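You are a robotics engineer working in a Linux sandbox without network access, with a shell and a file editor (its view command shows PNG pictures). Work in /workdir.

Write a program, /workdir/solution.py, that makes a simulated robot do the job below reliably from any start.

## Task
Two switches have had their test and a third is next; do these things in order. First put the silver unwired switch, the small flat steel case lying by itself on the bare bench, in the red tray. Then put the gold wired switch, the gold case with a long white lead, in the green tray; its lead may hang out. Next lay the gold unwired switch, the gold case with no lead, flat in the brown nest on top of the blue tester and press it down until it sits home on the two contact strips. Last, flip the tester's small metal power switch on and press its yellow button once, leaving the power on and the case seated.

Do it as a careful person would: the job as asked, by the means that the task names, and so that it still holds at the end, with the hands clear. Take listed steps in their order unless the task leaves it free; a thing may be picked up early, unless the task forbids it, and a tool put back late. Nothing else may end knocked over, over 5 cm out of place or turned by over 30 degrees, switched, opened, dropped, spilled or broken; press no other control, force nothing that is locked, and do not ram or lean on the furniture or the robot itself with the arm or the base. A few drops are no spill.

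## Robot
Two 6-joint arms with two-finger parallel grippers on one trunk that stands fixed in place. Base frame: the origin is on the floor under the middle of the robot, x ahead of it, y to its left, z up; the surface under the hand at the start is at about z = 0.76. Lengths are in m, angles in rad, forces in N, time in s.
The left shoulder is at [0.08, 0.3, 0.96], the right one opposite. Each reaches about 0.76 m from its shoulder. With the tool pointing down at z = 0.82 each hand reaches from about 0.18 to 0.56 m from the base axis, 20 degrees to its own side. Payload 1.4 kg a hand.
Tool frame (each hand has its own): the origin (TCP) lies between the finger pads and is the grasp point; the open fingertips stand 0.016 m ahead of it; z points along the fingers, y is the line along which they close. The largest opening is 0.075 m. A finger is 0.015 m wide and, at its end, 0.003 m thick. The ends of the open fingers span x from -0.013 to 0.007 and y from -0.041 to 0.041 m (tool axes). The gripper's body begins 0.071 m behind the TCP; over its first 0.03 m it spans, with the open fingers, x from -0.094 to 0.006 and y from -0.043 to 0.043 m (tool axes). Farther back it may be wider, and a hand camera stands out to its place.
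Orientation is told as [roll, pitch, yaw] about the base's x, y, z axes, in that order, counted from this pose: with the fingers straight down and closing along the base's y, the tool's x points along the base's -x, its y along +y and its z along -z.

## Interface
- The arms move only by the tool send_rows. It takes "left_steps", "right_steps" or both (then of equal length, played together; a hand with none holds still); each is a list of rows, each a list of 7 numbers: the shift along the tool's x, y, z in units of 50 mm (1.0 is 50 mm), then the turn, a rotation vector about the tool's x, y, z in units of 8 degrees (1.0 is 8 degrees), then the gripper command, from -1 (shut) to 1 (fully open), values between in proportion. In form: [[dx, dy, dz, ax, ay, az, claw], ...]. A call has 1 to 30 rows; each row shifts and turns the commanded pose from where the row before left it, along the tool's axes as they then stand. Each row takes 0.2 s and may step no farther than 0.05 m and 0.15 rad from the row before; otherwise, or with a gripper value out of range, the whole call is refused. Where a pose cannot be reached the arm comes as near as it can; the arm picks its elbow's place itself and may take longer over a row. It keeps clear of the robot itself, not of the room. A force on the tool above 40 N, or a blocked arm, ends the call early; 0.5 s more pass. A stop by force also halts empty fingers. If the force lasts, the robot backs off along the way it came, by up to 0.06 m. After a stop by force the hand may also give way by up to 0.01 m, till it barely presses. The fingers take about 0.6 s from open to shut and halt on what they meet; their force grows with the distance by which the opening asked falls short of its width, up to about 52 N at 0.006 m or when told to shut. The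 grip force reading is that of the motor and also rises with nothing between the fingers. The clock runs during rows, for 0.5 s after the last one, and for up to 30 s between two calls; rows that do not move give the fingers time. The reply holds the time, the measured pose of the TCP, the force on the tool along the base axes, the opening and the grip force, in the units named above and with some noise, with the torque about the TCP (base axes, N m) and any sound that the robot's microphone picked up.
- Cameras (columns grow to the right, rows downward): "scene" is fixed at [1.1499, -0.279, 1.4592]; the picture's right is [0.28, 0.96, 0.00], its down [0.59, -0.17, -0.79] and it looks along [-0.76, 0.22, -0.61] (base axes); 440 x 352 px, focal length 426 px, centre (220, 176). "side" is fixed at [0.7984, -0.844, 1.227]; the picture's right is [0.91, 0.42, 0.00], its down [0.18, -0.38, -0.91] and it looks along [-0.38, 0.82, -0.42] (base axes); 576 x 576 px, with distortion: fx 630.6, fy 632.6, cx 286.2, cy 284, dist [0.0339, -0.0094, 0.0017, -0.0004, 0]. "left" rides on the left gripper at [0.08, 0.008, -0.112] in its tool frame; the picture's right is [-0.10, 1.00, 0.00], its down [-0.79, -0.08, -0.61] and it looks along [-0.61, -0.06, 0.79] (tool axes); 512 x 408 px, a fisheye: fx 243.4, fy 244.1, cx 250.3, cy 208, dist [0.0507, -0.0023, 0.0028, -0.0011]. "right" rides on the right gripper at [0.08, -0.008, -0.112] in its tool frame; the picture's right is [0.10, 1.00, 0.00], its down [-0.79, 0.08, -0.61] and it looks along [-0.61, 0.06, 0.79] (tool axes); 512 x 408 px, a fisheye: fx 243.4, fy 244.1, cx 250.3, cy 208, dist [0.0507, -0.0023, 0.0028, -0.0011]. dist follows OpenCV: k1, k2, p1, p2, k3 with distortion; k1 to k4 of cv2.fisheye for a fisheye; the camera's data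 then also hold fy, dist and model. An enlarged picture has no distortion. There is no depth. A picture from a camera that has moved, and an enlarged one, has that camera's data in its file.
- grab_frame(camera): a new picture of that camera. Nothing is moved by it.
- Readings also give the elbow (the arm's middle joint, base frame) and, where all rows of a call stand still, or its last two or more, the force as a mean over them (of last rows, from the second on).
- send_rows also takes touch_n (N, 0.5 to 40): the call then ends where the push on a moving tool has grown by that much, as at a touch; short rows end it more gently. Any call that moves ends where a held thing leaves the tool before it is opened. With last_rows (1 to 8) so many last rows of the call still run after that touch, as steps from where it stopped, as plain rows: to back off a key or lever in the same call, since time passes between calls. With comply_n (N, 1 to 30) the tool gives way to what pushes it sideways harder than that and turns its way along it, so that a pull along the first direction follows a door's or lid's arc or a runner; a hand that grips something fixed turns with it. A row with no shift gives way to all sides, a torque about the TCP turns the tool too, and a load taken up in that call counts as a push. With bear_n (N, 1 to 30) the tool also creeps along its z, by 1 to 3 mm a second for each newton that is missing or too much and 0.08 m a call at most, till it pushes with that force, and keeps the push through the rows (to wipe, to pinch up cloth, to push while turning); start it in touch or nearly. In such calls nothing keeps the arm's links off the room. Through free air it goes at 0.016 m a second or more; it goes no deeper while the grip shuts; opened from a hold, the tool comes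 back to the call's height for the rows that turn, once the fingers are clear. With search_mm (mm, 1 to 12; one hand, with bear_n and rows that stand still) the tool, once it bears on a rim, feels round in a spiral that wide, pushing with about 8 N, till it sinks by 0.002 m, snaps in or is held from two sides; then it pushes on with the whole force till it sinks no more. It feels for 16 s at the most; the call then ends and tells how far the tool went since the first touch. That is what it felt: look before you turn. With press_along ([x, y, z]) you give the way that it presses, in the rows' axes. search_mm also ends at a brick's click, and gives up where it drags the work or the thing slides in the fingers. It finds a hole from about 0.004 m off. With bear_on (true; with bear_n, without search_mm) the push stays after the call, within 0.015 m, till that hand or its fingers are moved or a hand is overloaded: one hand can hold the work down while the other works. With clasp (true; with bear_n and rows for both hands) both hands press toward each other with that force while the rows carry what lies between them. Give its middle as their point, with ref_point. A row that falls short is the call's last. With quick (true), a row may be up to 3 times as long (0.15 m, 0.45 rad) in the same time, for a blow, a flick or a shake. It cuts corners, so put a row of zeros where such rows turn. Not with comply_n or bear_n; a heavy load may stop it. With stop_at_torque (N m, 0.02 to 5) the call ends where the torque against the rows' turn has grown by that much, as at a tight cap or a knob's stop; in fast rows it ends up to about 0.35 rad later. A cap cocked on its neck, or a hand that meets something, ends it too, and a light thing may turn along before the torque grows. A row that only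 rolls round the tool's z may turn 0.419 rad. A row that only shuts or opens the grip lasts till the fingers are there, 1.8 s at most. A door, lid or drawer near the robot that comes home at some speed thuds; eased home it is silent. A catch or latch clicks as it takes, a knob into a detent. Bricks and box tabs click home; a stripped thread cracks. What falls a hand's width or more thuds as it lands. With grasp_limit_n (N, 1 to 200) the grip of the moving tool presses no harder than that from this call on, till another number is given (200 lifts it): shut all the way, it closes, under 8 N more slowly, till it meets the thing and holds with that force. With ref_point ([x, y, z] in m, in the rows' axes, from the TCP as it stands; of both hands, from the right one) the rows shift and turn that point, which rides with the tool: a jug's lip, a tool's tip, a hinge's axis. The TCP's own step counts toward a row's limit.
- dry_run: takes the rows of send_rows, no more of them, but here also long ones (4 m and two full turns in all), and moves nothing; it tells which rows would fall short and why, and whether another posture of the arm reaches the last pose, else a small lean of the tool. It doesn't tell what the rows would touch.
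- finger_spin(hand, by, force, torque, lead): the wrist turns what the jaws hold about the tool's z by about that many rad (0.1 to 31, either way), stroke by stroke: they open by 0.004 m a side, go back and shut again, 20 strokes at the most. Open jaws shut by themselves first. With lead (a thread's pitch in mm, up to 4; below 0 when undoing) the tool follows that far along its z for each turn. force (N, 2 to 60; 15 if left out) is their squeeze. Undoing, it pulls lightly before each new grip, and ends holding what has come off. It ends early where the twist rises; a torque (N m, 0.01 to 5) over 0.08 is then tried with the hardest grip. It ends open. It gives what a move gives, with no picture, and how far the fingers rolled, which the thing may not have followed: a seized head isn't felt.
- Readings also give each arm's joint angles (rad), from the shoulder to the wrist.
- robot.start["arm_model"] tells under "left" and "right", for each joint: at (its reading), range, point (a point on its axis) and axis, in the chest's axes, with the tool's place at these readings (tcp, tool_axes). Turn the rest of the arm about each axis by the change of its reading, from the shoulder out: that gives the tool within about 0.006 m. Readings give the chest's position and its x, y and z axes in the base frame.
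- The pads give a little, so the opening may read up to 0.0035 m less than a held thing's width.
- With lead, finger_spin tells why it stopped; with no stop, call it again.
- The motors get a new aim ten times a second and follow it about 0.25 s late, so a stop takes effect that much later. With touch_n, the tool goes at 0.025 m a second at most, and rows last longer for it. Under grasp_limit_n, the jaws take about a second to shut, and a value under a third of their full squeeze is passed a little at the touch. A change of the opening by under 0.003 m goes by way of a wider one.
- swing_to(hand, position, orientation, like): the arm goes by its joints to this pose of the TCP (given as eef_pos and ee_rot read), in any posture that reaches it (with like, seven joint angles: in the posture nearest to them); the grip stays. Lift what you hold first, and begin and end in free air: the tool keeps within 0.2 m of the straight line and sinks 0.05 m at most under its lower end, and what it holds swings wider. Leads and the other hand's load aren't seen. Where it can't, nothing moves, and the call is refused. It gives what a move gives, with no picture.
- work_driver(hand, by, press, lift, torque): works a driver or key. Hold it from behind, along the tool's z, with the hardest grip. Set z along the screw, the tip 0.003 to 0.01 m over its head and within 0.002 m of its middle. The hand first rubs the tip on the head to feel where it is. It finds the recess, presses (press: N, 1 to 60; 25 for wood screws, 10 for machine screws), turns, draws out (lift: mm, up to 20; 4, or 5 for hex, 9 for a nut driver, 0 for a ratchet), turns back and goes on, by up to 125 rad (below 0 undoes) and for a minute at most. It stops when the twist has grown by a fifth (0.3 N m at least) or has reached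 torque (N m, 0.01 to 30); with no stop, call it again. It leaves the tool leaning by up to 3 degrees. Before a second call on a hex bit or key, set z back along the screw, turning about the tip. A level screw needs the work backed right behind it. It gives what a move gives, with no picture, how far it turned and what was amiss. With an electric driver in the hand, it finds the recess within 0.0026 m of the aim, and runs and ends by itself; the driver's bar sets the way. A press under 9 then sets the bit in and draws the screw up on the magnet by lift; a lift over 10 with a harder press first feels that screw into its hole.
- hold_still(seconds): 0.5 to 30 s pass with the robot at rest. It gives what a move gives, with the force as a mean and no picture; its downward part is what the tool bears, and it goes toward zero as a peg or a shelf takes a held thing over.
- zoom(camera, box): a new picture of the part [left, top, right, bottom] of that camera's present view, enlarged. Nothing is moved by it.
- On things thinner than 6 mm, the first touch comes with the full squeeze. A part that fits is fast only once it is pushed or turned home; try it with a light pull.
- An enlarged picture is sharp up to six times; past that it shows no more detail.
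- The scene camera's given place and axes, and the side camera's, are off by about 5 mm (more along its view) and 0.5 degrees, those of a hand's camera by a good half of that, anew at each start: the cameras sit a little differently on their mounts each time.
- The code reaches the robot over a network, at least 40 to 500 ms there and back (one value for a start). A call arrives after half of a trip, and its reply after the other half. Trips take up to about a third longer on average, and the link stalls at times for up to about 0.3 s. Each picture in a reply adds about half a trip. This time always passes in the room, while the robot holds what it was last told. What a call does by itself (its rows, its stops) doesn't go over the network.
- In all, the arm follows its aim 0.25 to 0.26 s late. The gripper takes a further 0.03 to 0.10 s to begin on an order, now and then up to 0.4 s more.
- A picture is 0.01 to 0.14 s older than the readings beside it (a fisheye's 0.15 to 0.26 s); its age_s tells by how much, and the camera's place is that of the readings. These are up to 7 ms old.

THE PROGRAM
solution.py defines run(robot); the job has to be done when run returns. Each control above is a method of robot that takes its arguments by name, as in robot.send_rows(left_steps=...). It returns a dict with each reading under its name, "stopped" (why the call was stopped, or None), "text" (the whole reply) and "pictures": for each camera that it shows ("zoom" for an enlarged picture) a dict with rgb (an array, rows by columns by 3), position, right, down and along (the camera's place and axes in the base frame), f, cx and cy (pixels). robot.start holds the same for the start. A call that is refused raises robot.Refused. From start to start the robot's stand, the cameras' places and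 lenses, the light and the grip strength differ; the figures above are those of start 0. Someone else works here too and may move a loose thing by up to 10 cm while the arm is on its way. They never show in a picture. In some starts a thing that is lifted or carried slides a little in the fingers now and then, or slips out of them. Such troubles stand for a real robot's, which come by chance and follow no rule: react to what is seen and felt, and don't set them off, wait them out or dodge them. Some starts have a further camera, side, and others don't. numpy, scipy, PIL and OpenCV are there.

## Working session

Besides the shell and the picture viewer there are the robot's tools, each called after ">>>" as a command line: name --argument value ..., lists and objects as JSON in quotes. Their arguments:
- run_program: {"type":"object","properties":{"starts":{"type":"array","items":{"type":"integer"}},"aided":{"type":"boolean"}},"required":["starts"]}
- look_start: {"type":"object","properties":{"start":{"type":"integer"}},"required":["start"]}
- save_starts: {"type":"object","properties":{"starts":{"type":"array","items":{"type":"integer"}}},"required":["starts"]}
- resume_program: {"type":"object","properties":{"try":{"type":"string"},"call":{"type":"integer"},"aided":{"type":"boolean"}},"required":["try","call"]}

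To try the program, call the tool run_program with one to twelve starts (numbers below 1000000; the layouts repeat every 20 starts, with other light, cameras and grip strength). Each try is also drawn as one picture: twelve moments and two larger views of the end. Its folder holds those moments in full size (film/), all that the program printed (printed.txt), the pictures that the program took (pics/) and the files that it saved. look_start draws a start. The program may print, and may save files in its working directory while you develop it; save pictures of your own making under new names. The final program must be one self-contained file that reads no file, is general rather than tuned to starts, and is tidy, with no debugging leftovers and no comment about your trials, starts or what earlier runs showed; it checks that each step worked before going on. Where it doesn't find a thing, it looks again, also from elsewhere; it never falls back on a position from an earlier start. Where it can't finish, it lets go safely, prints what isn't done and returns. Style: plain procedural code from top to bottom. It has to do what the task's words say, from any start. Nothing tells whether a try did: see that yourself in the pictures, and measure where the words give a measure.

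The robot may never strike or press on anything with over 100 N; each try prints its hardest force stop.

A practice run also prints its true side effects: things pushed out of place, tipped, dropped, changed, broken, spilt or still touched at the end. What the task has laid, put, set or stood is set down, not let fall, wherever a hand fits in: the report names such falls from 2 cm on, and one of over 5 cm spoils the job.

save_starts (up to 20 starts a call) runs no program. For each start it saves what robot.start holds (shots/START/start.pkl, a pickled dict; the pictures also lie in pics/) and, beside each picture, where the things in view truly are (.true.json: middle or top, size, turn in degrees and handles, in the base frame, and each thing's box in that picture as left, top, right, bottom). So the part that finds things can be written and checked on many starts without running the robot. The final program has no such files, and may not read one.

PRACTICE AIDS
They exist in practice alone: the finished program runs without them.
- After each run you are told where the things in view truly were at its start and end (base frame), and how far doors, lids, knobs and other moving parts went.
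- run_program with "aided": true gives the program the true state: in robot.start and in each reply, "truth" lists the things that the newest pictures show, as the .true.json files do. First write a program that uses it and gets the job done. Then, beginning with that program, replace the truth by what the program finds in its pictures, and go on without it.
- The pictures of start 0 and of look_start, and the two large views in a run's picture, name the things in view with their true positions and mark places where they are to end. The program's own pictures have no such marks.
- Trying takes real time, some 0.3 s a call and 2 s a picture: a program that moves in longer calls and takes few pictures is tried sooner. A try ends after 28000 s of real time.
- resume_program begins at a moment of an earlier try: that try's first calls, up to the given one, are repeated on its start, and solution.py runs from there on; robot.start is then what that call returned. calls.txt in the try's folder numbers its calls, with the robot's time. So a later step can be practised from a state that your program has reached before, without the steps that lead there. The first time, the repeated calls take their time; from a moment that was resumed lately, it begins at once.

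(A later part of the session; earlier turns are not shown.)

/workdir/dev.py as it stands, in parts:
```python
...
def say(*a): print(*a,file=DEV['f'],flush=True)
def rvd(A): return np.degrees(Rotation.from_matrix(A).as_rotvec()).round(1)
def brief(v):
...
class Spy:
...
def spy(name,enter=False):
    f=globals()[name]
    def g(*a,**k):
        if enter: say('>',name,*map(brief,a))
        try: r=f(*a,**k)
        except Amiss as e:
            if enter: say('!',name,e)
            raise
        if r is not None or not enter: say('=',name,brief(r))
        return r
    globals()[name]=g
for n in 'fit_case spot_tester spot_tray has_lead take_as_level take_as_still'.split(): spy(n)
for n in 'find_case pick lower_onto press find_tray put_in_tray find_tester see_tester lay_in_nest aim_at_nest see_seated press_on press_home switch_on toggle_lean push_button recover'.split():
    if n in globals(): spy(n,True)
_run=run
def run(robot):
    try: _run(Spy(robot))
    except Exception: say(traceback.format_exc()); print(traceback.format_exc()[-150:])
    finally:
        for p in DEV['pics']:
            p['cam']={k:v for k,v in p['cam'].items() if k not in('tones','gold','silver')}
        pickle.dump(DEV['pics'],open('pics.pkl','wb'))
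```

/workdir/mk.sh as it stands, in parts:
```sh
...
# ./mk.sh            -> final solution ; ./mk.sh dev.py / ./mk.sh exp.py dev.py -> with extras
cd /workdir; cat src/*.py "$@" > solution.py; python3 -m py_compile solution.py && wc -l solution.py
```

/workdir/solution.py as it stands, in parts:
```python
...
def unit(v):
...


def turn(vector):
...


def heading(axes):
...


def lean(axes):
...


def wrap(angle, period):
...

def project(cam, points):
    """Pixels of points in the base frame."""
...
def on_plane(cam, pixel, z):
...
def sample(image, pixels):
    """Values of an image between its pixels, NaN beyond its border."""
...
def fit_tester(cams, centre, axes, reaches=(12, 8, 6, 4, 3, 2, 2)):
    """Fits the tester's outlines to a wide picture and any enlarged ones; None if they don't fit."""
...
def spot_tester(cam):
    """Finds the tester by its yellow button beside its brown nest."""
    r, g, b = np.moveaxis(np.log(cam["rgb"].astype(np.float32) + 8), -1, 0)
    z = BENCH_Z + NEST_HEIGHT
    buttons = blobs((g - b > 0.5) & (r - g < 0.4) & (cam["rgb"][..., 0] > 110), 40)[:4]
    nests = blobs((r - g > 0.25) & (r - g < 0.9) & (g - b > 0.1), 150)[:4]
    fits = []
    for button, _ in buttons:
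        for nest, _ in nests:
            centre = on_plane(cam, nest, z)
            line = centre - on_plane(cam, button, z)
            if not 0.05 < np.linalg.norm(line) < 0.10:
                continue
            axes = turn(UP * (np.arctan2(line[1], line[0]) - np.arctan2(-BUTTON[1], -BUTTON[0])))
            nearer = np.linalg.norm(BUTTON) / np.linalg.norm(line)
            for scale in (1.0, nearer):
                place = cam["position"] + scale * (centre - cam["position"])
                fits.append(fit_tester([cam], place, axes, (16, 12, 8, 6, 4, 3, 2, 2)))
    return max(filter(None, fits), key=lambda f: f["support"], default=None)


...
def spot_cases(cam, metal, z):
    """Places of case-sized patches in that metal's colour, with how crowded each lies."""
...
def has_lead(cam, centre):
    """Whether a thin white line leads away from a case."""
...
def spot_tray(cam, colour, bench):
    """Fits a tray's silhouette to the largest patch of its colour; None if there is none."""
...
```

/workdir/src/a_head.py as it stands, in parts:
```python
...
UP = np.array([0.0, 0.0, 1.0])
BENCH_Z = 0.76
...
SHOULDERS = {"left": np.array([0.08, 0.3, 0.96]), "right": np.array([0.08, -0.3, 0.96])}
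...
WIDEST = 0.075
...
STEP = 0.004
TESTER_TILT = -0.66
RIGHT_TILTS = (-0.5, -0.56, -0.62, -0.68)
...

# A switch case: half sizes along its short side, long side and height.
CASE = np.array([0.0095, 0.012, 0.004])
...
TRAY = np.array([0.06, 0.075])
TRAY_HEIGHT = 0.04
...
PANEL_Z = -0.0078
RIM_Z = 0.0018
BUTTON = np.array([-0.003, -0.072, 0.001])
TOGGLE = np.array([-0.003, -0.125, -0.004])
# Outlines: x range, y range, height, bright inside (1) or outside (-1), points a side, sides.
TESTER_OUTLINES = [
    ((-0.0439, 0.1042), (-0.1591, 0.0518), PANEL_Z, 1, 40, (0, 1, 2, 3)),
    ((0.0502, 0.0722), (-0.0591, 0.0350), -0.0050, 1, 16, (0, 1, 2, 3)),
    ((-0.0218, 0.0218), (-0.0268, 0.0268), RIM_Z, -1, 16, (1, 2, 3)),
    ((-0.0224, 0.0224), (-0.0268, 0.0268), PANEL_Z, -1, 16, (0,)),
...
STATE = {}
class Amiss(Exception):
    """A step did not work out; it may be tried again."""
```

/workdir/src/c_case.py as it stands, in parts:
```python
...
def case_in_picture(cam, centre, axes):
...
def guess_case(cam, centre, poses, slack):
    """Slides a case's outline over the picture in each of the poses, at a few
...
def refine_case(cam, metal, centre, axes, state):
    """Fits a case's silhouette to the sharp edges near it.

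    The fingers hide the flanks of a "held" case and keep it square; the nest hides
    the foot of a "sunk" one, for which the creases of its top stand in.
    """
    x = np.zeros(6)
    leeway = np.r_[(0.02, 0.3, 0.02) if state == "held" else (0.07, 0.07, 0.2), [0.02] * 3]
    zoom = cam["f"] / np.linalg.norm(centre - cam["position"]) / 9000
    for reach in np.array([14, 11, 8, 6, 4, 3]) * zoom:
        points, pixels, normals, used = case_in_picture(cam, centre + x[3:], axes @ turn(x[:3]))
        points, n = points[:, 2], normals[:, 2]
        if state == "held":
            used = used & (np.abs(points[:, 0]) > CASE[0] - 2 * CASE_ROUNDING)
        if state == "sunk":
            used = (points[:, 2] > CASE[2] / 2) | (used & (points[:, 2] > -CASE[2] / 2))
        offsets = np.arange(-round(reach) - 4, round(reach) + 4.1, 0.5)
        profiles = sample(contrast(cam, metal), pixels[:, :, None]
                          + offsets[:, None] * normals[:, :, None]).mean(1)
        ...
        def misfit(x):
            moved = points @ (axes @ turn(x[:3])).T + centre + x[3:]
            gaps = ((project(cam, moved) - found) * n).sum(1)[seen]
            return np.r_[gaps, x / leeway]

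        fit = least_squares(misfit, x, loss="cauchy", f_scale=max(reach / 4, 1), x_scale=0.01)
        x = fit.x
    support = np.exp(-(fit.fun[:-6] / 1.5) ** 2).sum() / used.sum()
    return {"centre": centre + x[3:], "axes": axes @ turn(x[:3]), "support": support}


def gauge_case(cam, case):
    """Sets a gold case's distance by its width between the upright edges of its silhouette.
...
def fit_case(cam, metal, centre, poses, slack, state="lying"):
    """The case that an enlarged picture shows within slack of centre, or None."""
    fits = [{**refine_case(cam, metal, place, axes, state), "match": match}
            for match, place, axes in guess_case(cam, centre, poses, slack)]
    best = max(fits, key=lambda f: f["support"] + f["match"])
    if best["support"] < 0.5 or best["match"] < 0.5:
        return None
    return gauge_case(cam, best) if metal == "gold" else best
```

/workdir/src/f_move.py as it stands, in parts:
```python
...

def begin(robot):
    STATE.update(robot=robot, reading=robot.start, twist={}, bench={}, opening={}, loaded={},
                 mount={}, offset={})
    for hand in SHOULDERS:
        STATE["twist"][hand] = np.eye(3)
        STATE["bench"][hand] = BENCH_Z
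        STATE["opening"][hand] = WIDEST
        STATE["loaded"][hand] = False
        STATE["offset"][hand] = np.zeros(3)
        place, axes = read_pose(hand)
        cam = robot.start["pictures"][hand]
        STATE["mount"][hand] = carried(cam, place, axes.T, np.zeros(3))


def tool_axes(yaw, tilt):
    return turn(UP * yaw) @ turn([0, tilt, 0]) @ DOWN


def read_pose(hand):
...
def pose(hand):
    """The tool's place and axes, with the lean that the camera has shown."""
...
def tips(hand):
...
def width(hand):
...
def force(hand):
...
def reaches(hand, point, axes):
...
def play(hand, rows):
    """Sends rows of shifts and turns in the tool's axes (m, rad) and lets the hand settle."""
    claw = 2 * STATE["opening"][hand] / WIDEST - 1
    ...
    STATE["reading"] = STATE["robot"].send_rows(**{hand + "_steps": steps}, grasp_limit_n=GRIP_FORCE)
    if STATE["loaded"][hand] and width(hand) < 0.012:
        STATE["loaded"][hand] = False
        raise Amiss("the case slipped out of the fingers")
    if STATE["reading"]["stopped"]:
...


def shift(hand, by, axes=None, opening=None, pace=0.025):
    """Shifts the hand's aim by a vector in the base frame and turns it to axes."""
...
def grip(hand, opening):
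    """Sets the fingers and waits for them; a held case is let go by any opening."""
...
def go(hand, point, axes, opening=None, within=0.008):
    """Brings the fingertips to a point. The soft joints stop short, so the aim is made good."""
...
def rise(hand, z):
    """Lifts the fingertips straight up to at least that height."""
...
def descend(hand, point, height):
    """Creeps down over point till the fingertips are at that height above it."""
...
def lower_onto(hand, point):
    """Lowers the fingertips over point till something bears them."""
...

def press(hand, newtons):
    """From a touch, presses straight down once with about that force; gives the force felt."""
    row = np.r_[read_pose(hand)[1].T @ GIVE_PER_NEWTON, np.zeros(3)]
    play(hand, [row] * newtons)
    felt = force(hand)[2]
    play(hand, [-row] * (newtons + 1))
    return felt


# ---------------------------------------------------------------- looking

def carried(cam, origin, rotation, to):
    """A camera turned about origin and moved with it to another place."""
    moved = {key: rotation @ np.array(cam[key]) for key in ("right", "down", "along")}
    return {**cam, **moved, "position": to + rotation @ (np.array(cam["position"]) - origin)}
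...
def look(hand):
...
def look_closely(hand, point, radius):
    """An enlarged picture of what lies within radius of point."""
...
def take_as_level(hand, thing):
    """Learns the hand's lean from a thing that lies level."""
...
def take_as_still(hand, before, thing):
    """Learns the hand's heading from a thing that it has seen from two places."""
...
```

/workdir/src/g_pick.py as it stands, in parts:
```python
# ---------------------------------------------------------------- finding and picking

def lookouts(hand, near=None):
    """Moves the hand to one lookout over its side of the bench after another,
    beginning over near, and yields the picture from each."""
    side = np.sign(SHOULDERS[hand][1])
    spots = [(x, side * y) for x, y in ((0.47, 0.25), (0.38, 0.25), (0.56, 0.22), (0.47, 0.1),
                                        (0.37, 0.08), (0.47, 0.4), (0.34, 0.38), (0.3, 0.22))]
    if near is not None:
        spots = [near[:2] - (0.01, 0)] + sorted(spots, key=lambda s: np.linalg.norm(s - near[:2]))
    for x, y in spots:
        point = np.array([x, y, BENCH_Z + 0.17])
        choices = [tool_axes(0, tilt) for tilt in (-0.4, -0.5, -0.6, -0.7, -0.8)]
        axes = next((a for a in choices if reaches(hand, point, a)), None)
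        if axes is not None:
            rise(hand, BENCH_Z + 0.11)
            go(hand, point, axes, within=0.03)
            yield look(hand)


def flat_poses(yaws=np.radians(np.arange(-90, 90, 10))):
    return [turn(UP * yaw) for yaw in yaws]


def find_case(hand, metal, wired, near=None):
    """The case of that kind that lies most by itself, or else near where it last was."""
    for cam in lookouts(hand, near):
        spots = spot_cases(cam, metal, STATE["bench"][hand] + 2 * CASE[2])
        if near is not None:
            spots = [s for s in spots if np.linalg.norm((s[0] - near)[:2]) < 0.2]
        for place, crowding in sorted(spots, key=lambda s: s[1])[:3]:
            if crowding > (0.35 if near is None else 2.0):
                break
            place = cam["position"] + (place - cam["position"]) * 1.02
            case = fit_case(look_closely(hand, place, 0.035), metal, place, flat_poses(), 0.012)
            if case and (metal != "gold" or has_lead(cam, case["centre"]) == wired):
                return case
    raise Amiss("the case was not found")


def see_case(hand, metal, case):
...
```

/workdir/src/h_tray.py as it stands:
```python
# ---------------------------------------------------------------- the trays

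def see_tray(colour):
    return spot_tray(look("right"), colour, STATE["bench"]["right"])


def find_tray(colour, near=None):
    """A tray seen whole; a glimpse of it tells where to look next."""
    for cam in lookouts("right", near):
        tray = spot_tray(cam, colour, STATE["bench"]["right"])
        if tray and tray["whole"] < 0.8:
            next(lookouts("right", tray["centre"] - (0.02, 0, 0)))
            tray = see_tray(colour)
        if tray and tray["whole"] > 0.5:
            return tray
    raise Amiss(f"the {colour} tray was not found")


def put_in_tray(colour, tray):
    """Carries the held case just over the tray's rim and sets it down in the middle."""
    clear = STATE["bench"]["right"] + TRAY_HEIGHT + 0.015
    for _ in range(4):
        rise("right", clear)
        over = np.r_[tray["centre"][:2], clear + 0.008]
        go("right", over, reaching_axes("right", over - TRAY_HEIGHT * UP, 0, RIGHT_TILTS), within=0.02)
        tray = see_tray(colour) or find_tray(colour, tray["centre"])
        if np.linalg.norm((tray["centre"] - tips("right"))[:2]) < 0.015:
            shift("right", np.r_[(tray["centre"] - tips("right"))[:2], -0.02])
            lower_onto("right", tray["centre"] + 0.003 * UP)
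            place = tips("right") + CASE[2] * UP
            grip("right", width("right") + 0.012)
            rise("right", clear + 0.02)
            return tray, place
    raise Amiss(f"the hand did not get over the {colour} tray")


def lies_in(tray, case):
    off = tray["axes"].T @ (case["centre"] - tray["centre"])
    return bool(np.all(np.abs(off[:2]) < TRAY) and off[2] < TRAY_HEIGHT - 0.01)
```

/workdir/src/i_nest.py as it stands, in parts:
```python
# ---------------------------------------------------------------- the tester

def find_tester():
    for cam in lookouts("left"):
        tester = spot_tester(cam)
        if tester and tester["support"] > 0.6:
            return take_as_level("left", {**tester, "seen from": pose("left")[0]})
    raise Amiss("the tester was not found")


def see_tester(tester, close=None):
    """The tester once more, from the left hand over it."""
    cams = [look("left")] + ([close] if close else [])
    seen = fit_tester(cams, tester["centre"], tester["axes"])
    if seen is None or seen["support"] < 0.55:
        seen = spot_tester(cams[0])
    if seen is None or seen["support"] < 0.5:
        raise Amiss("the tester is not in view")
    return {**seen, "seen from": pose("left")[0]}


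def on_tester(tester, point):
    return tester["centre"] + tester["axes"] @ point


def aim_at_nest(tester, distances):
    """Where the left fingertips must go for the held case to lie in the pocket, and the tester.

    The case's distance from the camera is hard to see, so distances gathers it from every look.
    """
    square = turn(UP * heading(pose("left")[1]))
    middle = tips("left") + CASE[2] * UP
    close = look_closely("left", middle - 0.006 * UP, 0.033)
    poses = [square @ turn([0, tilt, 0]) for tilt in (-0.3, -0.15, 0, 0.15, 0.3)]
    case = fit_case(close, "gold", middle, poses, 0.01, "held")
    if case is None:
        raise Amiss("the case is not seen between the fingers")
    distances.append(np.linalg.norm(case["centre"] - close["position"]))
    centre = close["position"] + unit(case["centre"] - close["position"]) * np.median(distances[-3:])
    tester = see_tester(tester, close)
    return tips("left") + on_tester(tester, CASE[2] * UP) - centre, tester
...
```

View /workdir/v.png

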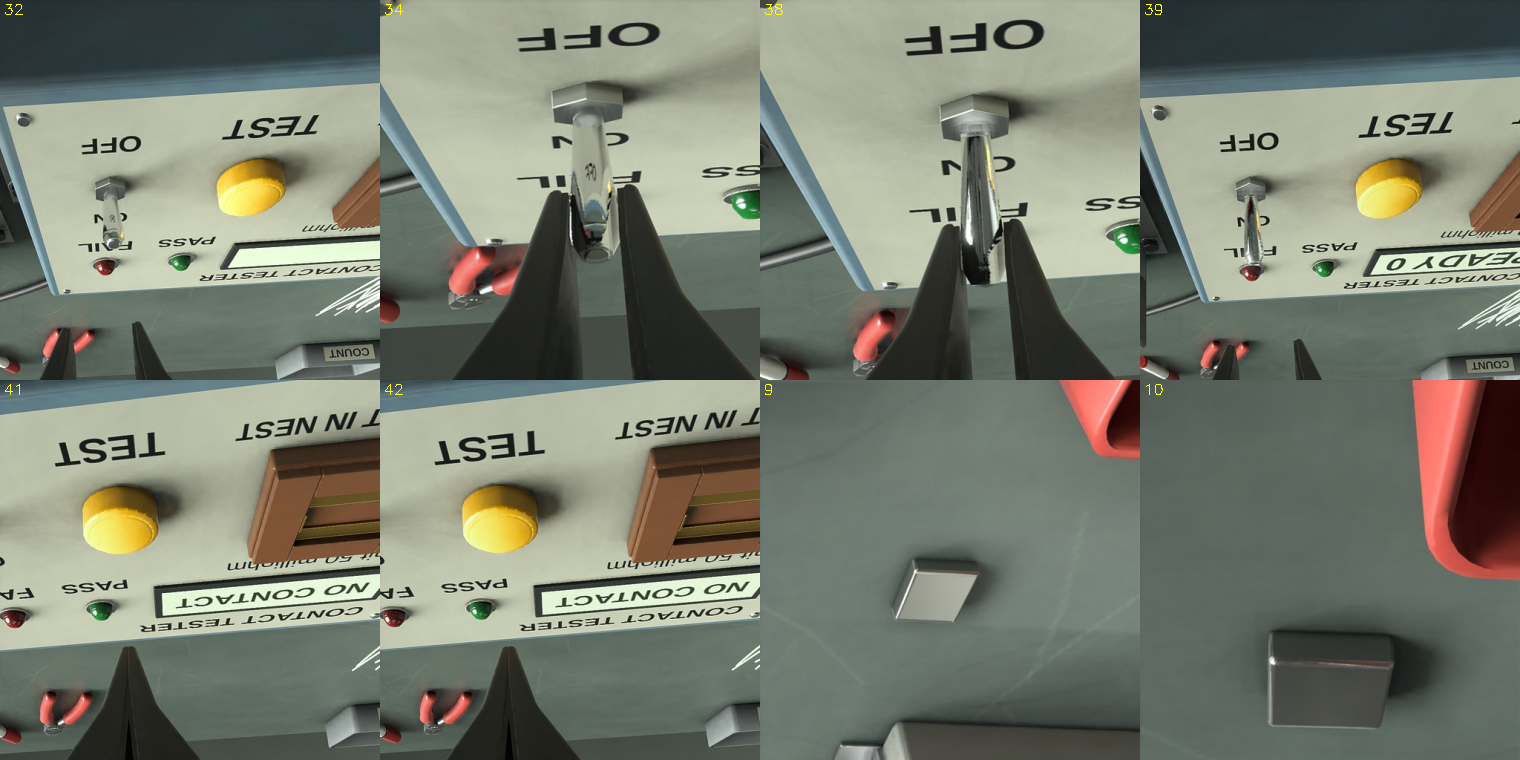

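```bash
cd /workdir && grep -m1 "out of r" runs/010_start2/dev.txt | cut -c80-400; python3 - <<'E'
s=open('src/a_head.py').read()
a=s.index("TESTER_TILT ="); b=s.index("# A switch case")
s=s[:a]+'''TILTS = {"right": (-0.5, -0.56, -0.62, -0.68), "left": (-0.66, -0.72, -0.78, -0.84)}
# The joints are soft: the shift and the turn of the aim that press straight down with 1 N.
GIVE = np.array([[-0.0035, 0.0, -0.005], [0.0, 0.016, 0.0]])

'''+s[b:]
s=s.replace("BUTTON = np.array([-0.003, -0.072, 0.001])\nTOGGLE = np.array([-0.003, -0.125, -0.004])\n",
"""BUTTON = np.array([-0.003, -0.072, 0.001])
LEVER = np.array([-0.004, -0.125, 0.007])
PANEL = ((-0.0439, 0.1042), (-0.1591, 0.0518))
DISPLAY = ((0.0502, 0.0722), (-0.0591, 0.0350))
DISPLAY_Z = -0.005
NEST = ((-0.0218, 0.0218), (-0.0268, 0.0268))
""")
s=s.replace("((-0.0439, 0.1042), (-0.1591, 0.0518), PANEL_Z","(*PANEL, PANEL_Z").replace("((0.0502, 0.0722), (-0.0591, 0.0350), -0.0050","(*DISPLAY, DISPLAY_Z").replace("((-0.0218, 0.0218), (-0.0268, 0.0268), RIM_Z","(*NEST, RIM_Z")
open('src/a_head.py','w').write(s)

s=open('src/c_case.py').read()
s=s.replace('''    the foot of a "sunk" one, for which the creases of its top stand in.
    """
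    x = np.zeros(6)
''','''    the foot of a "sunk" one, for which the creases of its top and its known height stand in.
    """
    x = np.zeros(6)
    free = np.array([1, 1, state != "sunk"])
''').replace("case_in_picture(cam, centre + x[3:], axes @ turn(x[:3]))","case_in_picture(cam, centre + free * x[3:],\n                                                        axes @ turn(x[:3]))")
s=s.replace(".T + centre + x[3:]\n",".T + centre + free * x[3:]\n").replace('''return {"centre": centre + x[3:], "axes": axes @ turn(x[:3]), "support": support}''','''return {"centre": centre + free * x[3:], "axes": axes @ turn(x[:3]), "support": support}''')
a=s.index("    fits = [{**refine_case")
s=s[:a]+'''    fits = []
    for match, place, axes in guess_case(cam, centre, poses, slack):
        if state == "sunk":
            place = on_plane(cam, project(cam, place), centre[2])
        fits.append({**refine_case(cam, metal, place, axes, state), "match": match})
    best = max(fits, key=lambda f: f["support"] + f["match"])
    if best["support"] < 0.5 or best["match"] < 0.5:
        return None
    return gauge_case(cam, best) if metal == "gold" and state != "sunk" else best


'''
open('src/c_case.py','w').write(s)

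s=open('src/f_move.py').read()
a=s.index("def begin("); b=s.index("def tool_axes")
s=s[:a]+'''def begin(robot):
    STATE.update(robot=robot, reading=robot.start, heard=False, tester=None)
    for hand in SHOULDERS:
        place, axes = read_pose(hand)
        STATE[hand] = {
            "mount": carried(robot.start["pictures"][hand], place, axes.T, np.zeros(3)),
            "offset": np.zeros(3), "twist": np.eye(3), "bench": BENCH_Z,
            "opening": WIDEST, "loaded": False, "case at": None,
        }


'''+s[b:]
a=s.index("def press("); b=s.index("# ---------------------------------------------------------------- looking")
s=s[:a]+'''def press(hand, newtons):
    """From just above a thing, presses down once with about that force; gives the force felt."""
    axes, rows = read_pose(hand)[1], []
    for _ in range(newtons + 1):
        rows.append((GIVE @ axes).ravel())
        axes = axes @ turn(rows[-1][3:])
    play(hand, rows)
    felt = force(hand)[2]
    lift = np.r_[read_pose(hand)[1].T @ UP * 0.01, np.zeros(3)]
    play(hand, [-row for row in rows[::-1]] + [lift] * 2)
    return felt


'''+s[b:]
s=s.replace('''    if STATE["loaded"][hand] and width(hand) < 0.012:
        STATE["loaded"][hand] = False
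''','''    STATE["heard"] |= "click" in STATE["reading"]["text"]
    if STATE["loaded"][hand]:
        STATE["case at"][hand] = tips(hand)
    if STATE["loaded"][hand] and width(hand) < 0.012:
        STATE["loaded"][hand] = False
''')
open('src/f_move.py','w').write(s)

open('src/g_pick.py','w').write('''# ---------------------------------------------------------------- finding and picking

def lookouts(hand, near=None):
    """Moves the hand to one lookout over its side of the bench after another,
    beginning over near, and yields the picture from each."""
    side = np.sign(SHOULDERS[hand][1])
    spots = [(x, side * y) for x, y in ((0.47, 0.25), (0.38, 0.25), (0.56, 0.22), (0.47, 0.1),
                                        (0.37, 0.08), (0.47, 0.4), (0.34, 0.38), (0.3, 0.22))]
    if near is not None:
        spots = [near[:2] - (0.02, 0)] + sorted(spots, key=lambda s: np.linalg.norm(s - near[:2]))
    for x, y in spots:
        point = np.array([x, y, BENCH_Z + 0.17])
        choices = [tool_axes(0, tilt) for tilt in (-0.4, -0.5, -0.6, -0.7, -0.8, -0.9)]
        axes = next((a for a in choices if reaches(hand, point, a)), None)
        if axes is not None:
            rise(hand, BENCH_Z + 0.11)
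            go(hand, point, axes, within=0.03)
            yield look(hand)


def flat_poses(yaws=np.radians(np.arange(-90, 90, 10))):
    return [turn(UP * yaw) for yaw in yaws]


def find_case(hand, metal, wired):
    """The case of that kind that lies most by itself, or else near where it last was."""
    near, z = STATE[hand]["case at"], STATE[hand]["bench"] + CASE[2]
    for cam in lookouts(hand, near):
        spots = spot_cases(cam, metal, z + CASE[2])
        if near is None:
            places = [place for place, crowding in sorted(spots, key=lambda s: s[1]) if crowding < 0.35]
        else:
            ranks = [crowding + 2 * np.linalg.norm((place - near)[:2]) for place, crowding in spots]
            places = [spots[i][0] for i in np.argsort(ranks) if ranks[i] < 0.8]
        tries = [(on_plane(cam, project(cam, place), z), 0.012) for place in places[:3]]
        for place, slack in tries + ([] if near is None else [(np.r_[near[:2], z], 0.035)]):
            close = look_closely(hand, place, slack + 0.023)
            case = fit_case(close, metal, place, flat_poses(), slack)
            if case and (metal != "gold" or has_lead(cam, case["centre"]) == wired):
                STATE[hand]["case at"] = case["centre"]
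                return case
    raise Amiss("the case was not found")


def see_case(hand, metal, case, slack=0.016):
    """The case once more, within slack of where it was just seen."""
    poses = flat_poses(heading(case["axes"]) + np.array([-0.3, -0.15, 0, 0.15, 0.3]))
    case = fit_case(look_closely(hand, case["centre"], slack + 0.015), metal, case["centre"], poses, slack)
    if case is None:
        raise Amiss("the case is no longer where it was")
    return case


def reaching_axes(hand, point, yaw):
    for tilt in TILTS[hand]:
        if reaches(hand, point, tool_axes(yaw, tilt)):
            return tool_axes(yaw, tilt)
    raise Amiss("the place is out of reach")


def grasp_axes(hand, case):
    """Tool axes that reach the case with the fingers at its ends, or else at its sides."""
    along = wrap(heading(case["axes"]), np.pi)
    return reaching_axes(hand, case["centre"], along if abs(along) < 1.05 else wrap(along + np.pi / 2, np.pi))


def grasp_point(hand, case):
    """On the case's ground and, since the fingers slant, a little past its middle."""
    return case["centre"] + turn(UP * heading(grasp_axes(hand, case))) @ [0.0025, 0, -CASE[2]]


def straddle(hand, case, opening):
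    """Sets the open fingertips on the ground at both sides of a case."""
    foot = grasp_point(hand, case)
    go(hand, foot + 0.036 * UP, grasp_axes(hand, case), opening)
    shift(hand, np.r_[(foot - tips(hand))[:2], -0.018])
    lower_onto(hand, foot)


def close_on_case(hand):
    grip(hand, 0)
    if not 0.014 < width(hand) < 0.028:
        raise Amiss("the fingers did not close on the case")
    STATE[hand].update({"loaded": True, "taken from": tips(hand)})


def pick(hand, metal, case):
    """Takes a case from the bench, looking again at each stage of the way down."""
    for height, slack in ((0.065, 0.035), (0.04, 0.016)):
        go(hand, case["centre"] + height * UP, grasp_axes(hand, case), 0.044, 0.012)
        case = take_as_level(hand, see_case(hand, metal, case, slack))
    if abs(case["centre"][2] - BENCH_Z) < 0.025:
        STATE[hand]["bench"] = case["centre"][2] - CASE[2]
    straddle(hand, case, 0.044)
    case = see_case(hand, metal, case)
    off = turn(UP * heading(pose(hand)[1])).T @ (grasp_point(hand, case) - tips(hand))
    if np.any(np.abs(off) > (0.006, 0.009, 0.007)):
        raise Amiss("the fingers came down beside the case")
    close_on_case(hand)


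def set_down(hand, point):
    """Lowers the held case onto the ground at point and lets go."""
    shift(hand, np.r_[(point - tips(hand))[:2], -0.6 * np.clip(tips(hand)[2] - point[2] - 0.02, 0, 1)])
    lower_onto(hand, point)
    if tips(hand)[2] > point[2] + 0.018:
        raise Amiss("something is in the way of the case")
    grip(hand, width(hand) + 0.012)
    rise(hand, point[2] + 0.07)


''')

open('src/h_tray.py','w').write('''# ---------------------------------------------------------------- the trays

def see_tray(colour):
    return spot_tray(look("right"), colour, STATE["right"]["bench"])


def find_tray(colour, near=None):
    """A tray seen whole; a glimpse of it tells where to look next."""
    for cam in lookouts("right", near):
        tray = spot_tray(cam, colour, STATE["right"]["bench"])
        if tray and tray["whole"] < 0.8 and next(lookouts("right", tray["centre"]), None):
            tray = see_tray(colour)
        if tray and tray["whole"] > 0.5:
            return tray
    raise Amiss(f"the {colour} tray was not found")


def bring_over_tray(colour, tray):
    """Carries the held case just over the tray's rim to its middle; gives the tray as it stands."""
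    clear = STATE["right"]["bench"] + TRAY_HEIGHT + 0.015
    for _ in range(4):
        rise("right", clear)
        over = np.r_[tray["centre"][:2], clear + 0.008]
        go("right", over, reaching_axes("right", tray["centre"], 0), within=0.02)
        tray = see_tray(colour) or find_tray(colour, tray["centre"])
        if np.linalg.norm((tray["centre"] - tips("right"))[:2]) < 0.015:
            return tray
    raise Amiss(f"the hand did not get over the {colour} tray")


def lies_in(tray, case):
    off = tray["axes"].T @ (case["centre"] - tray["centre"])
    return bool(np.all(np.abs(off[:2]) < TRAY) and off[2] < TRAY_HEIGHT - 0.01)


def put_in_tray(metal, wired, colour):
    tray = STATE[colour] = find_tray(colour, STATE[colour]["centre"] if colour in STATE else None)
    if not STATE["right"]["loaded"]:
        case = find_case("right", metal, wired)
        if lies_in(tray, case):
            return
        pick("right", metal, case)
    tray = STATE[colour] = bring_over_tray(colour, tray)
    set_down("right", tray["centre"] + 0.003 * UP)
    case = see_case("right", metal, {"centre": STATE["right"]["case at"] + CASE[2] * UP,
                                     "axes": np.eye(3)}, 0.025)
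    if not lies_in(see_tray(colour) or find_tray(colour, tray["centre"]), case):
        raise Amiss(f"the case is not in the {colour} tray")


''')

open('src/i_nest.py','w').write('''# ---------------------------------------------------------------- the tester

def on_tester(point):
    return STATE["tester"]["centre"] + STATE["tester"]["axes"] @ point


def from_nest(point):
    return STATE["tester"]["axes"].T @ (point - STATE["tester"]["centre"])


def tester_axes(point):
    return reaching_axes("left", on_tester(point), heading(STATE["tester"]["axes"]))


def find_tester():
    near = STATE["tester"] and on_tester(np.array([-0.1, -0.03, 0]))
    for cam in lookouts("left", near):
        tester = spot_tester(cam)
        if tester and tester["support"] > 0.6:
            STATE["tester"] = take_as_level("left", {**tester, "seen from": pose("left")[0]})
            return
    raise Amiss("the tester was not found")


def see_tester(close=None):
    """Looks at the tester once more, from the left hand over it."""
    cams = [look("left")] + ([close] if close else [])
    seen = fit_tester(cams, STATE["tester"]["centre"], STATE["tester"]["axes"])
    if seen is None or seen["support"] < 0.55:
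        seen = spot_tester(cams[0])
    if seen is None or seen["support"] < 0.5:
        raise Amiss("the tester is not in view")
    STATE["tester"] = {**seen, "seen from": pose("left")[0]}


def aim_at_nest(distances):
    """Where the left fingertips must go for the held case to lie in the pocket.

    The case's distance from the camera is hard to see, so distances gathers it from every look.
    """
    square = turn(UP * heading(pose("left")[1]))
    middle = tips("left") + CASE[2] * UP
    close = look_closely("left", middle - 0.006 * UP, 0.033)
    poses = [square @ turn([0, tilt, 0]) for tilt in (-0.3, -0.15, 0, 0.15, 0.3)]
    case = fit_case(close, "gold", middle, poses, 0.01, "held")
    if case is None:
        raise Amiss("the case is not seen between the fingers")
    sight = case["centre"] - close["position"]
    distances.append(np.linalg.norm(sight))
    centre = close["position"] + unit(sight) * np.median(distances[-3:])
    see_tester(close)
    return tips("left") + on_tester(CASE[2] * UP) - centre


def lay_in_nest():
    """Carries the held case over the nest, steers it down to the pocket and lets go.

    The fingers would jam in the pocket, so they open just above its rim.
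    """
    before, distances, height = STATE["tester"], [], RIM_Z + 0.002
    rise("left", before["centre"][2] + 0.02)
    go("left", before["centre"] + 0.035 * UP, tester_axes(0.035 * UP))
    see_tester()
    STATE["tester"] = take_as_still("left", before, take_as_level("left", STATE["tester"]))
    for _ in range(5):
        goal = aim_at_nest(distances)
        go("left", goal + 0.042 * UP, tester_axes(0.035 * UP))
        shift("left", np.r_[(goal - tips("left"))[:2], -0.012])
        for stage in (0.027, 0.019):
            descend("left", goal, stage)
            goal = aim_at_nest(distances)
        descend("left", goal, height)
        if np.all(np.abs(goal + height * UP - tips("left")) < 0.0015):
            grip("left", width("left") + 0.006)
            if width("left") > 2 * CASE[1] + 0.002:
                rise("left", goal[2] + 0.035)
                return
            close_on_case("left")
        rise("left", goal[2] + 0.025)
    raise Amiss("the case could not be brought over the pocket")


def see_in_nest():
    """The gold case on the nest, or None, and whether it lies flat in the pocket."""
    close = look_closely("left", on_tester(np.zeros(3)), 0.035)
    see_tester(close)
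    poses = [STATE["tester"]["axes"] @ axes for axes in flat_poses((-0.3, -0.15, 0, 0.15, 0.3))]
    case = fit_case(close, "gold", on_tester(CASE[2] * UP), poses, 0.012, "sunk")
    if case is None:
        return None, False
    flat = lean(STATE["tester"]["axes"].T @ case["axes"]) < 0.07
    return case, flat and bool(np.all(np.abs(from_nest(case["centre"])[:2]) < 0.0042))


def hover_over(point, axes, opening):
    rise("left", on_tester(point)[2] + 0.03)
    go("left", on_tester(point) + 0.042 * UP, axes, opening)
    see_tester()


def come_down_on(point, axes, opening):
    """Brings the left fingertips straight down to a point of the tester."""
    for _ in range(4):
        hover_over(point, axes, opening)
        spot = on_tester(point)
        shift("left", np.r_[(spot - tips("left"))[:2], -0.016])
        descend("left", spot, 0.008)
        if np.abs(spot - tips("left"))[:2].max() < 0.0025:
            descend("left", spot, 0.001)
            return
    raise Amiss("the fingers could not be brought to the place")


def press_on(point, newtons):
    """Presses down once on a point of the tester with the shut fingertips; gives the force felt."""
    # The aim goes back as it goes down, so the tips start a little ahead.
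    come_down_on(point + (0.0015, 0, 0), tester_axes(point + 0.04 * UP), 0)
    felt = press("left", newtons)
    rise("left", on_tester(point)[2] + 0.035)
    return felt


def take_gold_case():
    """Picks up the gold unwired case by its ends, turning it on the bench first if need be."""
    for _ in range(3):
        case = find_case("left", "gold", False)
        pick("left", "gold", case)
        if width("left") > 0.0205:
            return
        point, yaw = tips("left"), heading(pose("left")[1])
        rise("left", point[2] + 0.015)
        yaw -= 0.8 * np.sign(wrap(heading(case["axes"]), np.pi))
        go("left", point + 0.03 * UP, reaching_axes("left", point, yaw))
        set_down("left", point)
    raise Amiss("the case could not be gripped by its ends")


def seat_in_nest():
    find_tester()
    if not STATE["left"]["loaded"]:
        take_gold_case()
    lay_in_nest()
    case, seated = see_in_nest()
    if case is None:
        raise Amiss("the case is not in the nest")
    if press_on(from_nest(case["centre"]) + CASE[2] * UP, 10) < 5:
        raise Amiss("the press on the case was not felt")
    case, seated = see_in_nest()
    if not seated:
        raise Amiss("the case does not sit home")


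def display_shows_text():
    """Whether the tester's display, blank without power, has dark letters on it."""
    xs, ys = (np.interp(np.linspace(0.15, 0.85, count), (0, 1), span)
              for count, span in zip((30, 150), DISPLAY))
    points = np.array([on_tester(np.array([x, y, DISPLAY_Z])) for x in xs for y in ys])
    close = look_closely("left", points.mean(0), 0.06)
    green = sample(close["rgb"][..., 1].astype(np.float32), project(close, points))
    return np.mean(green < 0.6 * np.nanpercentile(green, 80)) > 0.04


def switch_on():
    """Pinches the power switch's lever and pushes it over till it clicks."""
    axes = tester_axes(LEVER + (0.025, 0, 0))
    hover_over(LEVER, axes, 0.02)
    if display_shows_text():
        return
    come_down_on(LEVER, axes, 0.02)
    grip("left", 0)
    if not 0.003 < width("left") < 0.012:
        raise Amiss("the fingers did not close on the power switch")
    STATE["heard"] = False
    for _ in range(13):
        if not STATE["heard"]:
            shift("left", STATE["tester"]["axes"] @ [STEP, 0, STEP / 2], axes)
    grip("left", 0.02)
    hover_over(LEVER, axes, 0.02)
    if not display_shows_text():
        raise Amiss("the display stays blank")


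def push_button():
    STATE["heard"] = False
    press_on(BUTTON, 5)
    if not STATE["heard"]:
        raise Amiss("the button did not click")


''')
open('src/j_run.py','w').write('''# ---------------------------------------------------------------- the job

def back_off(hand):
    """Gets the hand free after a step went amiss; a held case stays held."""
    if not STATE[hand]["loaded"] and width(hand) > 0.002:
        grip(hand, max(width(hand), 0.02))
    rise(hand, min(tips(hand)[2] + 0.05, BENCH_Z + 0.12))


def withdraw(hand):
    """Puts a case that is still held back where it was taken, and takes the hand out of the way."""
    if STATE[hand]["loaded"]:
        point = STATE[hand]["taken from"]
        go(hand, np.r_[point[:2], tips(hand)[2]], pose(hand)[1], within=0.02)
        set_down(hand, point)
    rise(hand, BENCH_Z + 0.13)
    rest = np.array([0.4, SHOULDERS[hand][1], BENCH_Z + 0.18])
    go(hand, rest, tool_axes(0, -0.4), within=0.04)


def attempt(step, *args):
    """Whether a step worked; what went amiss is printed."""
    try:
        step(*args)
    except (Amiss, STATE["robot"].Refused) as trouble:
        print(f"{step.__name__}: {trouble}")
        return False
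    return True


def run(robot):
    begin(robot)
    for hand in SHOULDERS:
        attempt(find_fingertips, hand)
    job = [
        ("silver unwired switch in the red tray", "right", put_in_tray, "silver", False, "red"),
        ("gold wired switch in the green tray", "right", put_in_tray, "gold", True, "green"),
        ("gold unwired switch seated in the nest", "left", seat_in_nest),
        ("power switch on", "left", switch_on),
        ("yellow button pressed", "left", push_button),
    ]
    while job:
        _, hand, *step = job[0]
        STATE[hand]["case at"] = None
        for _ in range(6):
            if attempt(*step):
                job.pop(0)
                break
            attempt(back_off, hand)
        else:
            print("Not done:", "; ".join(name for name, *_ in job))
            break
    for hand in SHOULDERS:
        attempt(withdraw, hand)
''')
import re,glob
for f in glob.glob('src/*.py'):
    s=open(f).read()
    s=re.sub(r'STATE\["(twist|bench|opening|loaded|mount|offset|case at)"\]\[hand\]',r'STATE[hand]["\1"]',s)
    open(f,'w').write(s)
s=open('dev.py').read()
a=s.index("for n in 'find_case"); b=s.index("    if n in globals()")
s=s[:a]+"for n in 'find_fingertips find_case pick lower_onto press find_tray put_in_tray bring_over_tray set_down find_tester lay_in_nest aim_at_nest see_in_nest press_on seat_in_nest take_gold_case switch_on display_shows_text push_button back_off withdraw come_down_on'.split():\n"+s[b:]
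s=s.replace("    globals()[name]=g","    g.__name__=name; globals()[name]=g").replace("'fit_case spot_tester","'fit_case fit_tester spot_tester").replace("'fit_case fit_tester ","'fit_case ")
s=s.replace("    try: _run(Spy(robot))\n","""    try:
        _run(Spy(robot)); say('offsets',*[brief(STATE[h]['offset'])+str(rvd(STATE[h]['twist'])) for h in SHOULDERS])
""")
open('dev.py','w').write(s)
E
./mk.sh dev.py; python3 -m pyflakes solution.py 2>&1 | head
```

```text
w=20.5  left hand out of reach, approached as far as the arm can: row 1 (row 1: the arm can't take that pose from this posture; short by 0.0 m and 0.052 rad)
1193 solution.py
python3.13: No module named pyflakes
```

>>> run_program --starts '[2,6]' --aided true

```text
start 2: the program ran to its end; ended at 260 s after 223 calls; force stops 0; side effects: none; picture: runs/011_start2/film.png
truly, at the start (base frame, m): unwired switch middle [0.5, -0.13, 0.764], turned -90.0 degrees; red parts tray top [0.38, -0.05, 0.763], turned -90.0 degrees; wired switch middle [0.52, -0.24, 0.764], turned -90.0 degrees; green parts tray top [0.38, -0.3, 0.763], turned -90.0 degrees; unwired switch middle [0.46, 0.33, 0.764], turned -90.0 degrees; tester nest top [0.6, 0.332, 0.83], turned -90.0 degrees; tester power switch middle [0.593, 0.207, 0.839], turned to -18.0 degrees (shut -18.0, open 18.0); test button middle [0.597, 0.26, 0.827], slid to -0.0 (shut 0.0, open 0.004); parts tray middle [0.38, -0.3, 0.78], turned -90.0 degrees; parts tray middle [0.38, -0.05, 0.78], turned -90.0 degrees; cooling fan switch middle [0.61, -0.086, 0.852], turned to -18.0 degrees (shut -18.0, open 18.0); switch lead middle [0.649, -0.141, 0.812]; heat dial middle [0.614, -0.031, 0.845], turned to 0.0 degrees (shut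 0.0, open 180.0); wired switch middle [0.414, 0.649, 0.843], turned -47.0 degrees; switch bunch middle [0.636, 0.582, 0.805], turned -90.0 degrees; switch bunch middle [0.573, 0.63, 0.789], turned -90.0 degrees
truly, at the end (base frame, m): unwired switch middle [0.379, -0.053, 0.768], turned -91.0 degrees; red parts tray top [0.383, -0.054, 0.763], turned -90.0 degrees; wired switch middle [0.377, -0.306, 0.771], turned -98.0 degrees; green parts tray top [0.387, -0.305, 0.763], turned -90.0 degrees; unwired switch middle [0.601, 0.331, 0.834], turned -90.0 degrees; tester nest top [0.6, 0.332, 0.83], turned -90.0 degrees; tester power switch middle [0.601, 0.207, 0.839], turned to 18.0 degrees (shut -18.0, open 18.0); test button middle [0.597, 0.26, 0.827], slid to -0.0 (shut 0.0, open 0.004); parts tray middle [0.387, -0.305, 0.78], turned -90.0 degrees; switch lead middle [0.512, -0.216, 0.822]; parts tray middle [0.383, -0.054, 0.78], turned -90.0 degrees; cooling fan switch middle [0.61, -0.086, 0.852], turned to -18.0 degrees (shut -18.0, open 18.0); heat dial middle [0.614, -0.031, 0.845], turned to 0.0 degrees (shut 0.0, open 180.0); wired switch middle [0.414, 0.649, 0.843], turned -47.0 degrees; switch bunch middle [0.636, 0.582, 0.805], turned -90.0 degrees; switch bunch middle [0.573, 0.63, 0.789], turned -90.0 degrees
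truly, parts that move: tester power switch turns from -18 (shut) to 18 (open) degrees: -18 at the start, -18 to 18 on the way, 18 at the end; test button slides from 0 (shut) to 4 (open) mm: -0 at the start, -0 to 4 on the way, -0 at the end; cooling fan switch turns from -18 (shut) to 18 (open) degrees: -18 at the start, -18 to -18 on the way, -18 at the end; heat dial turns from 0 (shut) to 180 (open) degrees: 0 at the start, 0 to 0 on the way, 0 at the end

start 6: the program ran to its end; ended at 241 s after 182 calls; force stops 0; side effects: none; picture: runs/011_start6/film.png
truly, at the start (base frame, m): unwired switch middle [0.55, -0.23, 0.764], turned -90.0 degrees; red parts tray top [0.43, -0.15, 0.763], turned -90.0 degrees; wired switch middle [0.57, -0.34, 0.764], turned -90.0 degrees; green parts tray top [0.43, -0.4, 0.763], turned -90.0 degrees; unwired switch middle [0.51, 0.23, 0.764], turned -90.0 degrees; tester nest top [0.65, 0.232, 0.83], turned -90.0 degrees; tester power switch middle [0.643, 0.107, 0.839], turned to -18.0 degrees (shut -18.0, open 18.0); test button middle [0.647, 0.16, 0.827], slid to -0.0 (shut 0.0, open 0.004); parts tray middle [0.43, -0.4, 0.78], turned -90.0 degrees; parts tray middle [0.43, -0.15, 0.78], turned -90.0 degrees; wired switch middle [0.464, 0.549, 0.843], turned -47.0 degrees; cooling fan switch middle [0.66, -0.186, 0.852], turned to -18.0 degrees (shut -18.0, open 18.0); steel case middle [0.417, 0.581, 0.764], turned -110.0 degrees; switch lead middle [0.699, -0.241, 0.812]; wired switch middle [0.477, 0.6, 0.805], turned -159.0 degrees; heat dial middle [0.664, -0.131, 0.845], turned to 0.0 degrees (shut 0.0, open 180.0)
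truly, at the end (base frame, m): unwired switch middle [0.426, -0.148, 0.768], turned -88.0 degrees; red parts tray top [0.43, -0.15, 0.763], turned -90.0 degrees; wired switch middle [0.412, -0.404, 0.77], turned -92.0 degrees; green parts tray top [0.433, -0.401, 0.763], turned -90.0 degrees; unwired switch middle [0.653, 0.233, 0.834], turned -91.0 degrees; tester nest top [0.65, 0.232, 0.83], turned -90.0 degrees; tester power switch middle [0.643, 0.107, 0.839], turned to -18.0 degrees (shut -18.0, open 18.0); test button middle [0.647, 0.16, 0.827], slid to -0.0 (shut 0.0, open 0.004); switch lead middle [0.553, -0.312, 0.82]; parts tray middle [0.433, -0.401, 0.78], turned -90.0 degrees; parts tray middle [0.43, -0.15, 0.78], turned -90.0 degrees; wired switch middle [0.464, 0.549, 0.843], turned -47.0 degrees; cooling fan switch middle [0.66, -0.186, 0.852], turned to -18.0 degrees (shut -18.0, open 18.0); heat dial middle [0.664, -0.131, 0.845], turned to 0.0 degrees (shut 0.0, open 180.0); wired switch middle [0.477, 0.6, 0.805], turned -159.0 degrees; switch bunch middle [0.623, 0.53, 0.789], turned -90.0 degrees
truly, parts that move: tester power switch turns from -18 (shut) to 18 (open) degrees: -18 at the start, -18 to -18 on the way, -18 at the end; test button slides from 0 (shut) to 4 (open) mm: -0 at the start, -0 to -0 on the way, -0 at the end; cooling fan switch turns from -18 (shut) to 18 (open) degrees: -18 at the start, -18 to -18 on the way, -18 at the end; heat dial turns from 0 (shut) to 180 (open) degrees: 0 at the start, 0 to 0 on the way, 0 at the end
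switch_on: the place is out of reach
switch_on: the place is out of reach
switch_on: the place is out of reach
switch_on: the place is out of reach
switch_on: the place is out of reach
switch_on: the place is out of reach
Not done: power switch on; yellow button pressed
```

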